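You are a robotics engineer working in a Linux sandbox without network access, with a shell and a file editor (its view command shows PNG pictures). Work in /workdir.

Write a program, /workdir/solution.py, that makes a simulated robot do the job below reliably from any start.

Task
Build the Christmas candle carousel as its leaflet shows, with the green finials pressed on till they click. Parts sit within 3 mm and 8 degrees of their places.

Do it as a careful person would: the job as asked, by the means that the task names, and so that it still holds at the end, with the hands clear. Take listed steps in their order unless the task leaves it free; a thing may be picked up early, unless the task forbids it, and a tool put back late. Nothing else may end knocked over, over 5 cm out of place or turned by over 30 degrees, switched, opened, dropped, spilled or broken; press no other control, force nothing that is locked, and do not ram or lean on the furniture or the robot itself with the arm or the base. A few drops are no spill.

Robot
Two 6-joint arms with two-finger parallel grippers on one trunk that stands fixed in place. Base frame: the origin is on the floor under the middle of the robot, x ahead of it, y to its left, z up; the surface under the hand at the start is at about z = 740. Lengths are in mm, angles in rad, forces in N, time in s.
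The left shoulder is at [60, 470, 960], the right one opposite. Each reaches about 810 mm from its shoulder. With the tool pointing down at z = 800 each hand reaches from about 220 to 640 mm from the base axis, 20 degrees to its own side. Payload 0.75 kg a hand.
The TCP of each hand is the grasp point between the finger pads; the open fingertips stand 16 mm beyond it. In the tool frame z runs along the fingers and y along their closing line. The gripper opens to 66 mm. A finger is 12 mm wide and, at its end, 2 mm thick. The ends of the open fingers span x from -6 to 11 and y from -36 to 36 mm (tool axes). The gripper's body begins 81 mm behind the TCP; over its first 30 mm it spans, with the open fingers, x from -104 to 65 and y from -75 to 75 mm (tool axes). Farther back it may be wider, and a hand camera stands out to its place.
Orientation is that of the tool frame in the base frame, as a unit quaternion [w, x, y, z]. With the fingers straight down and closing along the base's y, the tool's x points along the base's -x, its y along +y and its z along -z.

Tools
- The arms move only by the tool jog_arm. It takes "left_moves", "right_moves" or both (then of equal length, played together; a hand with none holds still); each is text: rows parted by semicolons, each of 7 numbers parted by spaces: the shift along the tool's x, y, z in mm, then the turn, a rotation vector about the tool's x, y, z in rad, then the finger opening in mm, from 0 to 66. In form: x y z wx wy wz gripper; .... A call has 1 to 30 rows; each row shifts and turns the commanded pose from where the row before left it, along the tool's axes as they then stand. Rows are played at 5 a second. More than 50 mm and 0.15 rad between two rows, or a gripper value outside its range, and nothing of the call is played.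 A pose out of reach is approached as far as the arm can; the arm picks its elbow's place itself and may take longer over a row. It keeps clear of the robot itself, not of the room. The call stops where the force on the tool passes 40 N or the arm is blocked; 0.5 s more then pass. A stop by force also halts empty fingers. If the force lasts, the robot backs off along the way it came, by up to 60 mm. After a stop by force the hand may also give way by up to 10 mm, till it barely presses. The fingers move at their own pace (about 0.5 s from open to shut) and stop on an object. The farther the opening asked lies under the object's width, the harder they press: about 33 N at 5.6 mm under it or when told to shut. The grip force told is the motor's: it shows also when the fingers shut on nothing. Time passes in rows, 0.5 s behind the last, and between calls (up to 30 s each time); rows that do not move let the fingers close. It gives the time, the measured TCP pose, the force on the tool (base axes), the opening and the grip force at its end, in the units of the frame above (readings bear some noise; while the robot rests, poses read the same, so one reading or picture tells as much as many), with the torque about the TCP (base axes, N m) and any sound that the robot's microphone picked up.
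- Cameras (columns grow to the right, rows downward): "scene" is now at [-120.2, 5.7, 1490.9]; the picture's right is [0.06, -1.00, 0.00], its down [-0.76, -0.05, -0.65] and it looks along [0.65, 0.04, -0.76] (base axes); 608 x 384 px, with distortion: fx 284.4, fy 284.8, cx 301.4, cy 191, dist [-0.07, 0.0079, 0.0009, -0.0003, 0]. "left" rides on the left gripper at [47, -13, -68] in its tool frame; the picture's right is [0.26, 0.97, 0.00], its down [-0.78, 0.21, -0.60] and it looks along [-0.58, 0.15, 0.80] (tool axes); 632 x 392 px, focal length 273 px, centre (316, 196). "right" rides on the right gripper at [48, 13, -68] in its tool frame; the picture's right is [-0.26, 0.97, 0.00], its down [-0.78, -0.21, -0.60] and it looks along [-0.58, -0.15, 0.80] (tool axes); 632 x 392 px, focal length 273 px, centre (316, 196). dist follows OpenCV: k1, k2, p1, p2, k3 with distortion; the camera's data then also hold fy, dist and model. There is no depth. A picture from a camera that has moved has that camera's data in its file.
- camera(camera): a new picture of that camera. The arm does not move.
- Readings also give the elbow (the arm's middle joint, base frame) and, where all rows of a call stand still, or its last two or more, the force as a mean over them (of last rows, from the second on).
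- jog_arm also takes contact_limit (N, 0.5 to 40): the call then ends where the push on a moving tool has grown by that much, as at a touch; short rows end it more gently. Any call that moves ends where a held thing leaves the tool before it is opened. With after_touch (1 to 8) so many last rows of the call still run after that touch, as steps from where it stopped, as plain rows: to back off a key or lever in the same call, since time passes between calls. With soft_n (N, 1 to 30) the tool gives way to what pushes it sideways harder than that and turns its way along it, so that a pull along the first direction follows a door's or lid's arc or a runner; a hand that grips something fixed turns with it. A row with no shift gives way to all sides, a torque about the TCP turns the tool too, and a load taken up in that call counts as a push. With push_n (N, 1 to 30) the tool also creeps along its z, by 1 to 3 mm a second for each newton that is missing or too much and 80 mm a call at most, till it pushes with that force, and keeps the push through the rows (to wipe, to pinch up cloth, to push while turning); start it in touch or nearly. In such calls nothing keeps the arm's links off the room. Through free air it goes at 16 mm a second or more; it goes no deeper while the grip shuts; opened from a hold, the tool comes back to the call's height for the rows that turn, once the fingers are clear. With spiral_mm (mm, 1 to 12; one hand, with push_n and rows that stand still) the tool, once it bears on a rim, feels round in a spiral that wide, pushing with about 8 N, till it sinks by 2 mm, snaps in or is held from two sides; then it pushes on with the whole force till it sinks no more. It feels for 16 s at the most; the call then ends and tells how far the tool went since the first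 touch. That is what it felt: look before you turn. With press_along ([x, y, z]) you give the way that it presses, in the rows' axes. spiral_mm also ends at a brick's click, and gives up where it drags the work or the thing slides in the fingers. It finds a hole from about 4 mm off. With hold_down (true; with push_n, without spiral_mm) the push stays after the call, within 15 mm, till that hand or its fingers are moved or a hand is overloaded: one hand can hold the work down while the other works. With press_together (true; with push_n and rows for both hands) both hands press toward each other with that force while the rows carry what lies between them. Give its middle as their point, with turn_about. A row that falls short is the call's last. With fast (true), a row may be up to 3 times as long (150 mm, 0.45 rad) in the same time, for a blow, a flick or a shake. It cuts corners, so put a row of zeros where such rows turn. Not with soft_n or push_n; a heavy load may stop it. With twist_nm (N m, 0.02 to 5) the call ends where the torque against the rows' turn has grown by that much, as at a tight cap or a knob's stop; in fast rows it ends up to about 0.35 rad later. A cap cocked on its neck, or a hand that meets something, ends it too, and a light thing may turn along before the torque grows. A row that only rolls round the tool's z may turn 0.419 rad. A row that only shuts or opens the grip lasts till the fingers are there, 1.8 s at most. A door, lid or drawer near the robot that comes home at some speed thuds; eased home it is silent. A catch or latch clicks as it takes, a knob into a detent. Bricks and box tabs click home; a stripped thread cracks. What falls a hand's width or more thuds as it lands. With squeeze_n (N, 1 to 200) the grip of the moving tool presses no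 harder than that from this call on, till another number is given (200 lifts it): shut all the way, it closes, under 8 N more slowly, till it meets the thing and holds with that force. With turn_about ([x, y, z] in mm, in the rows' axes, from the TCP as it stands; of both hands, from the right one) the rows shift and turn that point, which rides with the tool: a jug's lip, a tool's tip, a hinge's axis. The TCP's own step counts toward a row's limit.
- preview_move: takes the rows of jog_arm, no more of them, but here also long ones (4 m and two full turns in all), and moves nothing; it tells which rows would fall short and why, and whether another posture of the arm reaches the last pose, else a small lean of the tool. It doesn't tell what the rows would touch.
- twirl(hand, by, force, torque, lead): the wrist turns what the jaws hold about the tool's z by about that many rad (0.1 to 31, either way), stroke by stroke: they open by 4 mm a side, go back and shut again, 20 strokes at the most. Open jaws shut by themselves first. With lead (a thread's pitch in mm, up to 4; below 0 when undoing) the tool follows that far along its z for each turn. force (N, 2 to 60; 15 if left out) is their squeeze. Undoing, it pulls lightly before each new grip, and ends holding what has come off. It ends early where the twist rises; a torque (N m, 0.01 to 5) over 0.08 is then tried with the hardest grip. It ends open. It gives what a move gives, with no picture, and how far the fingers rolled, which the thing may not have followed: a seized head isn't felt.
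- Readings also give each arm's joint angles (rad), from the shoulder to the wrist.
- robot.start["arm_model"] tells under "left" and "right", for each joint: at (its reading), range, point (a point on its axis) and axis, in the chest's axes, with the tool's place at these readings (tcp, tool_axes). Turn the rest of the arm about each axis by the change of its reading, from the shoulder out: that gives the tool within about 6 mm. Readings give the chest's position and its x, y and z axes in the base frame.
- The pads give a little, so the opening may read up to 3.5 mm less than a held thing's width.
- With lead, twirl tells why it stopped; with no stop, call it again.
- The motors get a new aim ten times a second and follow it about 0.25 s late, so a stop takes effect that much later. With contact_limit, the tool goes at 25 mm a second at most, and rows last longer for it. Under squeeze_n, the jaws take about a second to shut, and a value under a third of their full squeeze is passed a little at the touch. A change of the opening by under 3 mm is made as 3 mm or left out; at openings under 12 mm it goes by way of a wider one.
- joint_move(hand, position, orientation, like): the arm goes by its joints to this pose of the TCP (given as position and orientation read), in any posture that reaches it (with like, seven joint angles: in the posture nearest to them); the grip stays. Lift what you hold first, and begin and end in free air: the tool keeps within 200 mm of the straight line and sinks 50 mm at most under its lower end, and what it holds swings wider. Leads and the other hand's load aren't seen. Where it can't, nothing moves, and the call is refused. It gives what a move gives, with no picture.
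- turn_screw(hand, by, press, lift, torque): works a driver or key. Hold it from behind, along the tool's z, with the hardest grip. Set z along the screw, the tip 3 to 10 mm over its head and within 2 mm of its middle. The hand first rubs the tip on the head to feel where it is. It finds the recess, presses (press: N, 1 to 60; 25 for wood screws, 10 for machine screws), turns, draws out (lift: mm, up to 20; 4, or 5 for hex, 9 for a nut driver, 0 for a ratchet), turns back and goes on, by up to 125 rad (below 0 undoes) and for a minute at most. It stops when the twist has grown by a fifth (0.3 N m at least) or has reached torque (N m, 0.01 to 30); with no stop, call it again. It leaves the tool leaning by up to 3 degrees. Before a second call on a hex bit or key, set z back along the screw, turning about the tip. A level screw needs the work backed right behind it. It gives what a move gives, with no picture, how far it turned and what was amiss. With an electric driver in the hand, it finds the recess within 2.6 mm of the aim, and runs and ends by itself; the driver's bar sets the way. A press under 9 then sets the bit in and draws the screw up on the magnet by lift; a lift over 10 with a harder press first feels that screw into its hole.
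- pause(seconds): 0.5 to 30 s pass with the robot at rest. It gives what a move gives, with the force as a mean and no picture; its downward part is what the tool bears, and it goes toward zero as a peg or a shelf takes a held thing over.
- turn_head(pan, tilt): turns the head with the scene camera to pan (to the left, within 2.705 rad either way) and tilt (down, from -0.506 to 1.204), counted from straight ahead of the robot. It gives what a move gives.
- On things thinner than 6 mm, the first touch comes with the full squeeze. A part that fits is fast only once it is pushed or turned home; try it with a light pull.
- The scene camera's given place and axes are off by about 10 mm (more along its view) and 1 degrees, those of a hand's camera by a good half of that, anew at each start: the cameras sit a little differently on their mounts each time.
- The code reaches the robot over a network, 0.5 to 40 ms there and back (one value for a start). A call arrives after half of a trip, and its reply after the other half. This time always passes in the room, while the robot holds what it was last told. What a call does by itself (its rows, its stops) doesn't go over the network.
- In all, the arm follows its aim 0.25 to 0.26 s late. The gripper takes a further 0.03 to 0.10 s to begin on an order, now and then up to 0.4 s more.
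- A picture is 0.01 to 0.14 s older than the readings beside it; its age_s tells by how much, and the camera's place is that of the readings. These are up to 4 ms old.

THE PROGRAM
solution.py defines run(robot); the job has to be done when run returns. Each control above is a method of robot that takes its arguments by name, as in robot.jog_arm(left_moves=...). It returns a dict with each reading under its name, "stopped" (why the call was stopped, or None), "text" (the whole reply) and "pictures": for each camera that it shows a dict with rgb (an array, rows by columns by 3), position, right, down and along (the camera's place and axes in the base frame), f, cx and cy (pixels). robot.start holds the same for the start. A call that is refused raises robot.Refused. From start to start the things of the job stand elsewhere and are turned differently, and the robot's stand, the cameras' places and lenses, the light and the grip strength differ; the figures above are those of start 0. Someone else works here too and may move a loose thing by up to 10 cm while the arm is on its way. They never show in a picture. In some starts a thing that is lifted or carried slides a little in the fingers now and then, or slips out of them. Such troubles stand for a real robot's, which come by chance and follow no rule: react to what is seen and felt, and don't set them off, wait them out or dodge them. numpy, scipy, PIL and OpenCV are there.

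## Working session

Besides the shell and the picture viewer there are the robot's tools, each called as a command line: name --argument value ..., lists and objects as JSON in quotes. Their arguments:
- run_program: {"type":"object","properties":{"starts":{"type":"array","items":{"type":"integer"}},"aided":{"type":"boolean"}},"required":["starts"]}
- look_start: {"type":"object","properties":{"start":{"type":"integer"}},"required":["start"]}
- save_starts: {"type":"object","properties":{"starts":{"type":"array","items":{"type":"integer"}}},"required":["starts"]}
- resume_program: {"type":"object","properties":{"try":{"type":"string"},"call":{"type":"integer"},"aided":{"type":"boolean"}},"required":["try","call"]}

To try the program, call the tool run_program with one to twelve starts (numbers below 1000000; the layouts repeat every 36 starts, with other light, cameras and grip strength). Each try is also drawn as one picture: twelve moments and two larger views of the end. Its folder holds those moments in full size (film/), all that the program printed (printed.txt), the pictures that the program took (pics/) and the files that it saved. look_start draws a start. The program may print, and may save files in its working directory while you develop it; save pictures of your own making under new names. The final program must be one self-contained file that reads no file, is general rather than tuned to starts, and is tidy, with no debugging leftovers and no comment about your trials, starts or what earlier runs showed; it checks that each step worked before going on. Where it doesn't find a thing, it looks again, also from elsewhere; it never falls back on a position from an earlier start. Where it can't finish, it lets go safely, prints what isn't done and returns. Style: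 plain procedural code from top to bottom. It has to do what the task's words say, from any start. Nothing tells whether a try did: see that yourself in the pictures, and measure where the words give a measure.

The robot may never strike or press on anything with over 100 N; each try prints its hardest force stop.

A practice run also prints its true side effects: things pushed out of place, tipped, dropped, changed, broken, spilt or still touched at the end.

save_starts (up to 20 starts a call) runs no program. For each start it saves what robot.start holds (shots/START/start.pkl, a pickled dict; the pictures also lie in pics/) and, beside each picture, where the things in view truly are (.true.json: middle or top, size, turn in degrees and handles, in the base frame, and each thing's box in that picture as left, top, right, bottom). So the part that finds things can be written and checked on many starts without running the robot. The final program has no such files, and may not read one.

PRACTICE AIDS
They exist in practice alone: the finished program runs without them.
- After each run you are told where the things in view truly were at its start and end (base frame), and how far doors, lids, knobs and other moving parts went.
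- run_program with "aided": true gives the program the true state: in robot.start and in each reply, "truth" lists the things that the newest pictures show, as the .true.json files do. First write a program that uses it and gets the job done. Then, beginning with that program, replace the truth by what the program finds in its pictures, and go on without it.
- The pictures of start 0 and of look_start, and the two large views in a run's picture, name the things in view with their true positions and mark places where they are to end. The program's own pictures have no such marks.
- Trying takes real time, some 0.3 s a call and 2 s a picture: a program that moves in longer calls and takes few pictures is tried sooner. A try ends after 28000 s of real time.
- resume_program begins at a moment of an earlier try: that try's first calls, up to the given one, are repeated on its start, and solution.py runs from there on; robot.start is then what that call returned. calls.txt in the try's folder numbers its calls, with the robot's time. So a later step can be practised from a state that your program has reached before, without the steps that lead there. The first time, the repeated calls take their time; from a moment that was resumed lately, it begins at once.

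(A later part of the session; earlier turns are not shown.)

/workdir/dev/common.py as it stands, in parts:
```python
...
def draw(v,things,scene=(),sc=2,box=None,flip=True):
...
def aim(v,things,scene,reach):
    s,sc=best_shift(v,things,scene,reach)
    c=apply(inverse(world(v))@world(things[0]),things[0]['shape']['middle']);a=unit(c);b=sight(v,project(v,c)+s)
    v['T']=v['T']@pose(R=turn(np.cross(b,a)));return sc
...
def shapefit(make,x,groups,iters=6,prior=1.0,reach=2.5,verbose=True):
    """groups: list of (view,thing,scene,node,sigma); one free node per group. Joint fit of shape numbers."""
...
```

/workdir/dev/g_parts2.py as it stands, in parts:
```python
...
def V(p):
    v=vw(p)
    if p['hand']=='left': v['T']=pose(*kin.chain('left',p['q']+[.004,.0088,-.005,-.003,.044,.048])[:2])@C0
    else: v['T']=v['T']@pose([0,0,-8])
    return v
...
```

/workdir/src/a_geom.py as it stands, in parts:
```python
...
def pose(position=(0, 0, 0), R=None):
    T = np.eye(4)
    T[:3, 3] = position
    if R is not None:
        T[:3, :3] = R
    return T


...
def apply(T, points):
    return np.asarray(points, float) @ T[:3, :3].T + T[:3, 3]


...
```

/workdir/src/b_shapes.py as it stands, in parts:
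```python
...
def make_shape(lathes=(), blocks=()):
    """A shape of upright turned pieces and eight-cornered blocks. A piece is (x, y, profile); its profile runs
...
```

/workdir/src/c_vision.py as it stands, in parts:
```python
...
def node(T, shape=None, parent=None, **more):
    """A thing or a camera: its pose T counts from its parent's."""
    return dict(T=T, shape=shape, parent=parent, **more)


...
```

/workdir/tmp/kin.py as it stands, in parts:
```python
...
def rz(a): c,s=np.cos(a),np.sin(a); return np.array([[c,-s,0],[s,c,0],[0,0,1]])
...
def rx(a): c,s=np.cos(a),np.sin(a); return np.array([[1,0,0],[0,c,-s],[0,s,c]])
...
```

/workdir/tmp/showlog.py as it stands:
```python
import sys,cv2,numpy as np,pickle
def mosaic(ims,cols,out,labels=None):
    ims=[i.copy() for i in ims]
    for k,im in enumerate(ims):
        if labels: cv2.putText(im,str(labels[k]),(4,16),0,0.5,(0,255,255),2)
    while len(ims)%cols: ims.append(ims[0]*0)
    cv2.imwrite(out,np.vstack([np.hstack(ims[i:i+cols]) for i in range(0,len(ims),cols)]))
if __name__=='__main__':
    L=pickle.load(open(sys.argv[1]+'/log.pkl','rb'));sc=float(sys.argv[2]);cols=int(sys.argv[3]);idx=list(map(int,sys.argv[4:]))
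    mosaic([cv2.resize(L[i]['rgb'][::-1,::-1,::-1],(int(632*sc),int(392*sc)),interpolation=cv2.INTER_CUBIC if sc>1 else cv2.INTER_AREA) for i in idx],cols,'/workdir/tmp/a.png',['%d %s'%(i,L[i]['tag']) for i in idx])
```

View /workdir/tmp/a.png

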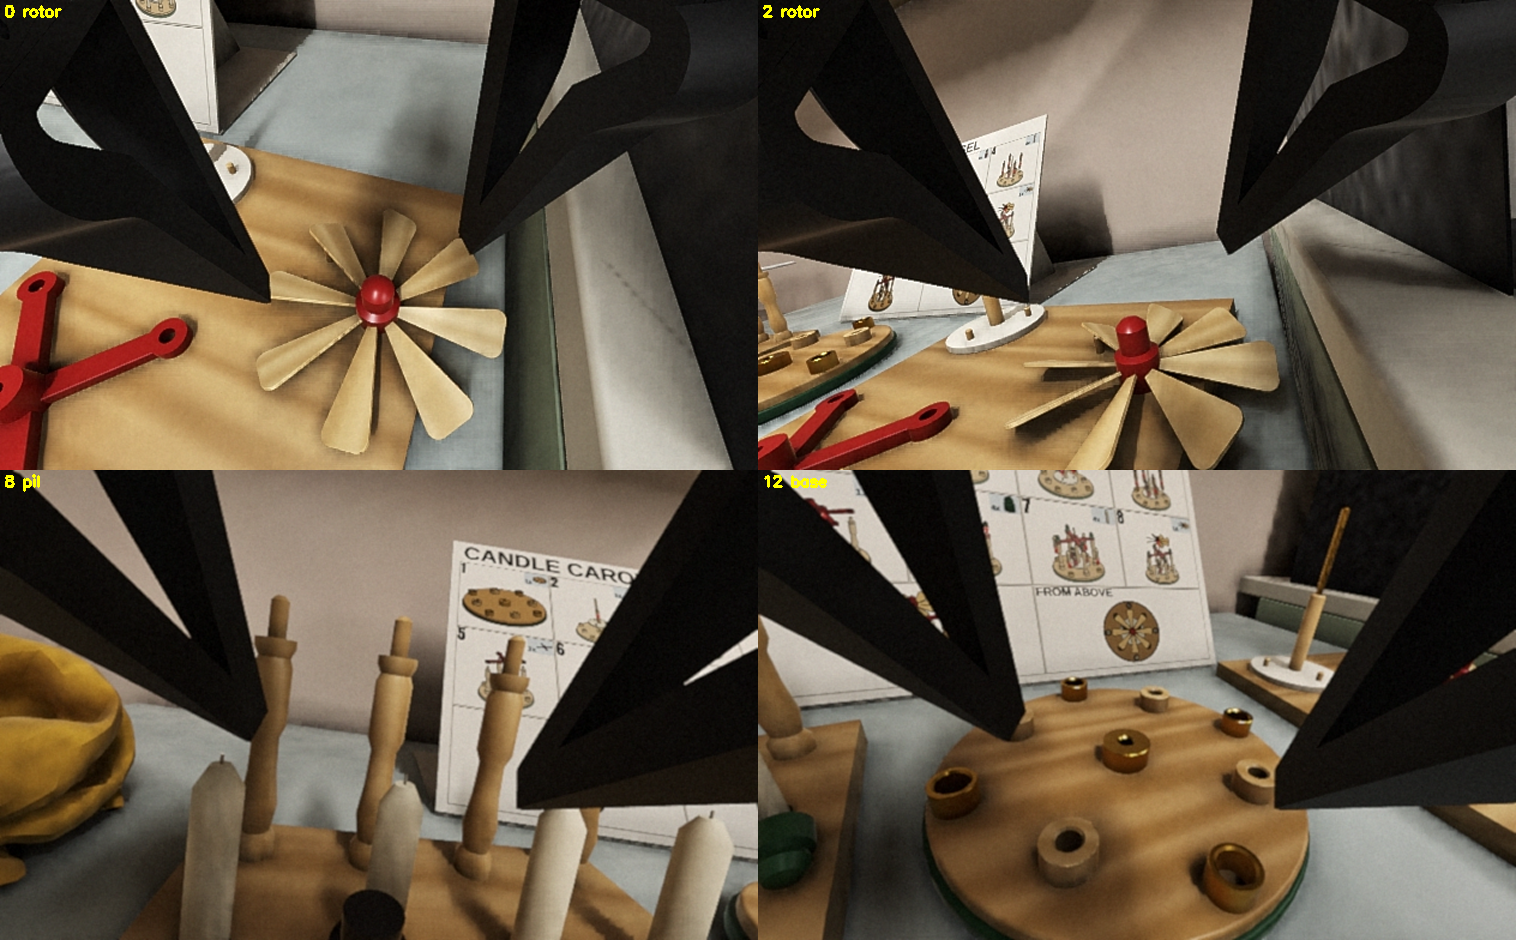

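```bash
cd /workdir/dev && export OMP_NUM_THREADS=1 && cat > g_rotor.py <<'E'
from g_parts2 import *
def rotor(x):
    blade=np.array([(r,s*w,t) for r,w in ((11,x['w0']),(x['R'],x['w1'])) for s in(-1,1) for t in(-.6,.6)])
    return make_shape([(0,0,[(0,0,RED),(11.7,0),(11.7,16.6),(8.2,18.7),(8,31.3),(4.9,34.6),(0,36.7)])],[(apply(pose([0,0,x['z']],rz(k*np.pi/4)@rx(x['p']/20)),blade),WOOD) for k in range(8)])
best=None
for p in (10,-10):
    x=dict(w0=4,w1=15,z=10,p=p,R=74);G=[]
    for i in range(3):
        t=node(pose([471,-308,758]),rotor(x));v=V(B[i]);aim(v,[t],[],45);S=[20,20,20,.08,.08,.08];fit([v],[t],[(v,S)],reaches=(10,8,6,6,4,4,3,2));G.append((v,t,[],v,S))
    x=shapefit(rotor,x,G,6,1.5,reach=4);x=shapefit(rotor,x,G,6,1)
    s=sum(g[1]['share'] for g in G)
    if best is None or s>best[0]: best=(s,G)
mosaic([draw(g[0],[g[1]],[],500,'auto') for g in best[1]],3,'/workdir/tmp/a.png')
E
python3 g_rotor.py; python3 - <<'E'
import json,glob,numpy as np,collections
S=collections.defaultdict(set)
for s in range(36):
    seen={}
    for f in glob.glob(f'/workdir/shots/{s}/pics/*.true.json'):
        for t in json.load(open(f))['things']:
            S[t['name']].add(tuple(t['size']));seen[t['name'],tuple(t.get('centre',t.get('top',())))]=t
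    print(s,' '.join('%s(%d,%d,%d|%d)'%(n.split()[1][0],*c,t['tilt']) for (n,c),t in seen.items() if 'singer' in n or 'finial' in n))
print(dict(S))
E
```

```text
{'w0': 2.95, 'w1': 13.51, 'z': 9.61, 'p': 9.0, 'R': 66.65} share [0.85 0.71 0.81]
{'w0': 2.93, 'w1': 13.6, 'z': 9.59, 'p': 9.09, 'R': 67.27} share [0.85 0.78 0.83]
{'w0': 4.08, 'w1': 14.65, 'z': 11.08, 'p': -9.01, 'R': 72.28} share [0.41 0.3  0.31]
{'w0': 4.17, 'w1': 14.32, 'z': 11.64, 'p': -8.54, 'R': 71.19} share [0.46 0.36 0.36]
0 s(464,386,783|0) s(428,491,749|91) s(382,279,783|0) f(316,496,748|99) f(380,248,766|99)
1 s(575,210,749|91) s(320,417,749|90) s(569,351,765|39) f(327,451,748|99) f(392,339,766|99)
2 s(386,306,749|92) s(587,440,749|92) s(412,212,765|0) f(410,369,748|101) f(541,428,752|0)
3 s(457,285,783|0) s(451,209,783|0) s(408,150,783|0) f(368,436,748|99) f(381,222,766|99)
4 s(505,348,749|91) s(488,266,783|0) s(458,117,783|0) f(461,371,748|99) f(436,251,766|99)
5 s(318,230,783|0) s(364,267,783|0) s(379,158,783|0) f(369,388,748|101) f(453,374,748|99)
6 s(365,538,749|90) s(549,404,765|0) s(329,395,783|0) f(337,502,748|99) f(408,263,766|99)
7 s(343,211,749|92) s(452,211,783|0) s(424,75,749|92) f(472,313,766|99) f(417,278,766|99)
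8 s(475,281,783|0) s(455,166,783|0) s(463,240,783|0) f(464,430,748|99) f(500,384,748|99)
9 s(341,402,783|0) s(483,455,765|0) s(290,381,783|0) f(301,514,748|99) f(342,256,766|99)
10 s(626,302,765|0) s(456,197,783|0) s(454,116,749|92) f(436,391,748|99) f(479,268,766|99)
11 s(449,309,783|0) s(392,122,749|91) s(464,162,783|0) f(350,411,748|99) f(410,270,766|99)
12 s(261,369,749|91) s(358,348,783|0) s(404,505,749|92) f(336,479,748|99) f(386,420,766|99)
13 s(497,192,783|0) s(453,97,783|0) s(489,149,783|0) f(486,380,748|99) f(489,224,766|99)
14 s(391,116,759|64) s(400,237,783|0) s(371,300,783|0) f(372,373,748|99) f(342,250,766|99)
15 s(429,158,783|0) s(617,224,749|91) s(487,310,765|0) f(334,323,748|100) f(374,101,766|99)
16 s(431,249,783|0) s(478,305,783|0) s(444,293,783|0) f(351,371,748|99) f(401,220,766|99)
17 s(388,276,783|0) s(265,163,749|91) s(379,219,783|0) f(296,404,748|99) f(411,119,754|49)
18 s(403,317,783|0) s(492,502,749|91) s(445,305,783|0) f(353,474,748|99) f(475,364,766|99)
19 s(426,177,783|0) s(594,106,765|0) s(404,215,783|0) f(303,353,748|99) f(434,101,766|99)
20 s(590,323,749|90) s(298,280,749|92) s(446,224,749|91) f(293,472,748|99) f(400,311,766|99)
21 s(485,316,783|0) s(525,423,765|0) s(465,276,783|0) f(343,406,748|99) f(445,224,766|99)
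22 s(401,376,783|0) s(403,202,783|0) s(466,441,749|92) f(271,414,748|99) f(320,316,766|99)
23 s(574,278,766|34) s(316,155,749|92) s(385,257,783|0) f(293,306,748|99) f(360,200,766|99)
24 s(430,359,783|0) s(309,234,749|91) s(443,410,783|0) f(317,342,748|99) f(421,275,766|99)
25 s(513,296,783|0) s(592,446,749|91) s(475,168,749|91) f(513,430,748|99) f(482,241,766|99)
26 s(360,116,749|90) s(391,328,783|0) s(363,178,783|0) f(265,353,748|99) f(460,132,748|99)
27 s(467,401,749|91) s(322,213,783|0) s(402,404,749|92) f(273,373,748|99) f(324,282,770|0)
28 s(378,309,783|0) s(378,255,783|0) s(377,219,783|0) f(353,429,748|99) f(400,150,766|99)
29 s(479,160,783|0) s(474,265,783|0) s(623,358,765|0) f(363,351,748|99) f(370,288,748|99)
30 s(450,213,783|0) s(385,145,783|0) s(361,103,783|0) f(307,316,748|99) f(560,78,748|99)
31 s(382,229,783|0) s(410,308,783|0) s(566,114,749|91) f(310,334,748|99) f(338,235,748|99)
32 s(446,282,783|0) s(438,392,749|92) s(406,290,783|0) f(299,333,748|99) f(357,249,766|99)
33 s(623,208,765|0) s(438,265,783|0) s(480,224,783|0) f(411,486,748|99) f(513,184,748|99)
34 s(489,285,783|0) s(479,165,783|0) s(641,182,749|91) f(367,344,748|99) f(528,377,752|0)
35 s(296,335,749|91) s(414,364,783|0) s(372,349,783|0) f(356,461,748|99) f(580,391,748|99)
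{'turned pillar': {(18.0, 18.0, 129.0)}, 'carousel candle': {(14.0, 14.0, 73.0)}, 'carol singer': {(19.0, 19.0, 50.0)}, 'carousel platform': {(92.0, 92.0, 169.0)}, 'red top cross': {(126.0, 126.0, 22.0)}, 'wooden rotor': {(148.0, 148.0, 37.0)}, 'green finial': {(17.0, 17.0, 24.0)}}
```

View /workdir/tmp/a.png

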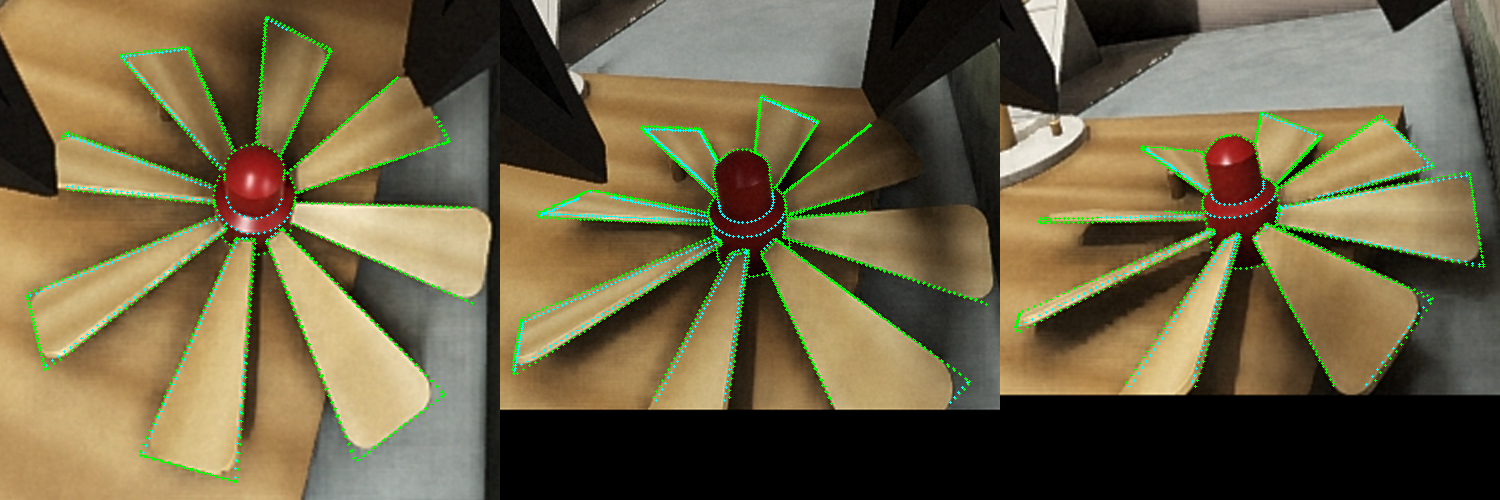

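```bash
cd /workdir/dev && export OMP_NUM_THREADS=1 && cat > t_rect.py <<'E'
from common import *
ims=[]
for s in (1,2,6,10,14,19,20,23,25,30,33,34):
    d=pickle.load(open(f'/workdir/shots/{s}/start.pkl','rb'));p=d['pictures']['scene']
    if s==1: print({k:v for k,v in p.items() if k!='rgb'},[k for k in d])
    X,Y=np.meshgrid(np.arange(800,170,-2.6),np.arange(720,-600,-2.6),indexing='ij')
    P=(np.stack([X,Y,X*0+758],-1)-p['position'])@np.c_[p['right'],p['down'],p['along']]
    px=cv2.projectPoints(P.reshape(-1,3),np.zeros(3),np.zeros(3),np.array([[p['f'],0,p['cx']],[0,p['fy'],p['cy']],[0,0,1]]),np.array(p['dist']))[0].reshape(X.shape+(2,))
    ims.append(cv2.remap(p['rgb'][:,:,::-1],px.astype(np.float32),None,cv2.INTER_CUBIC))
mosaic(ims,3,'/workdir/tmp/a.png',(1,2,6,10,14,19,20,23,25,30,33,34))
Q=np.array([[pickle.load(open(f'/workdir/shots/{s}/start.pkl','rb'))[h+'_position'] for h in('left','right')] for s in range(36)]);print(Q.min(0),Q.max(0))
E
python3 t_rect.py
```

```text
{'position': array([-126.9,  -10.9, 1483.4]), 'right': array([-0.14, -0.99,  0.  ]), 'down': array([-0.81,  0.11, -0.57]), 'along': array([ 0.57, -0.08, -0.82]), 'f': 297.2, 'cx': 301.4, 'cy': 191.0, 'fy': 297.6, 'dist': array([-0.07,  0.01,  0.  , -0.  ,  0.  ]), 'model': 'radial', 'age_s': 0.112} ['stopped', 'text', 'time', 'left_position', 'left_orientation', 'left_contact_force', 'left_wrist_torque', 'left_gripper_width', 'left_grip_force', 'left_joint angles', 'left_elbow', 'right_position', 'right_orientation', 'right_contact_force', 'right_wrist_torque', 'right_gripper_width', 'right_grip_force', 'right_joint angles', 'right_elbow', 'chest position', 'chest axes', 'head pan, tilt', 'pictures', 'arm_model']
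[[ 281.   194.8  978. ]
 [ 277.7 -107.8  953. ]] [[ 435.6  480.  1087.2]
 [ 353.7   53.9 1080.3]]
```

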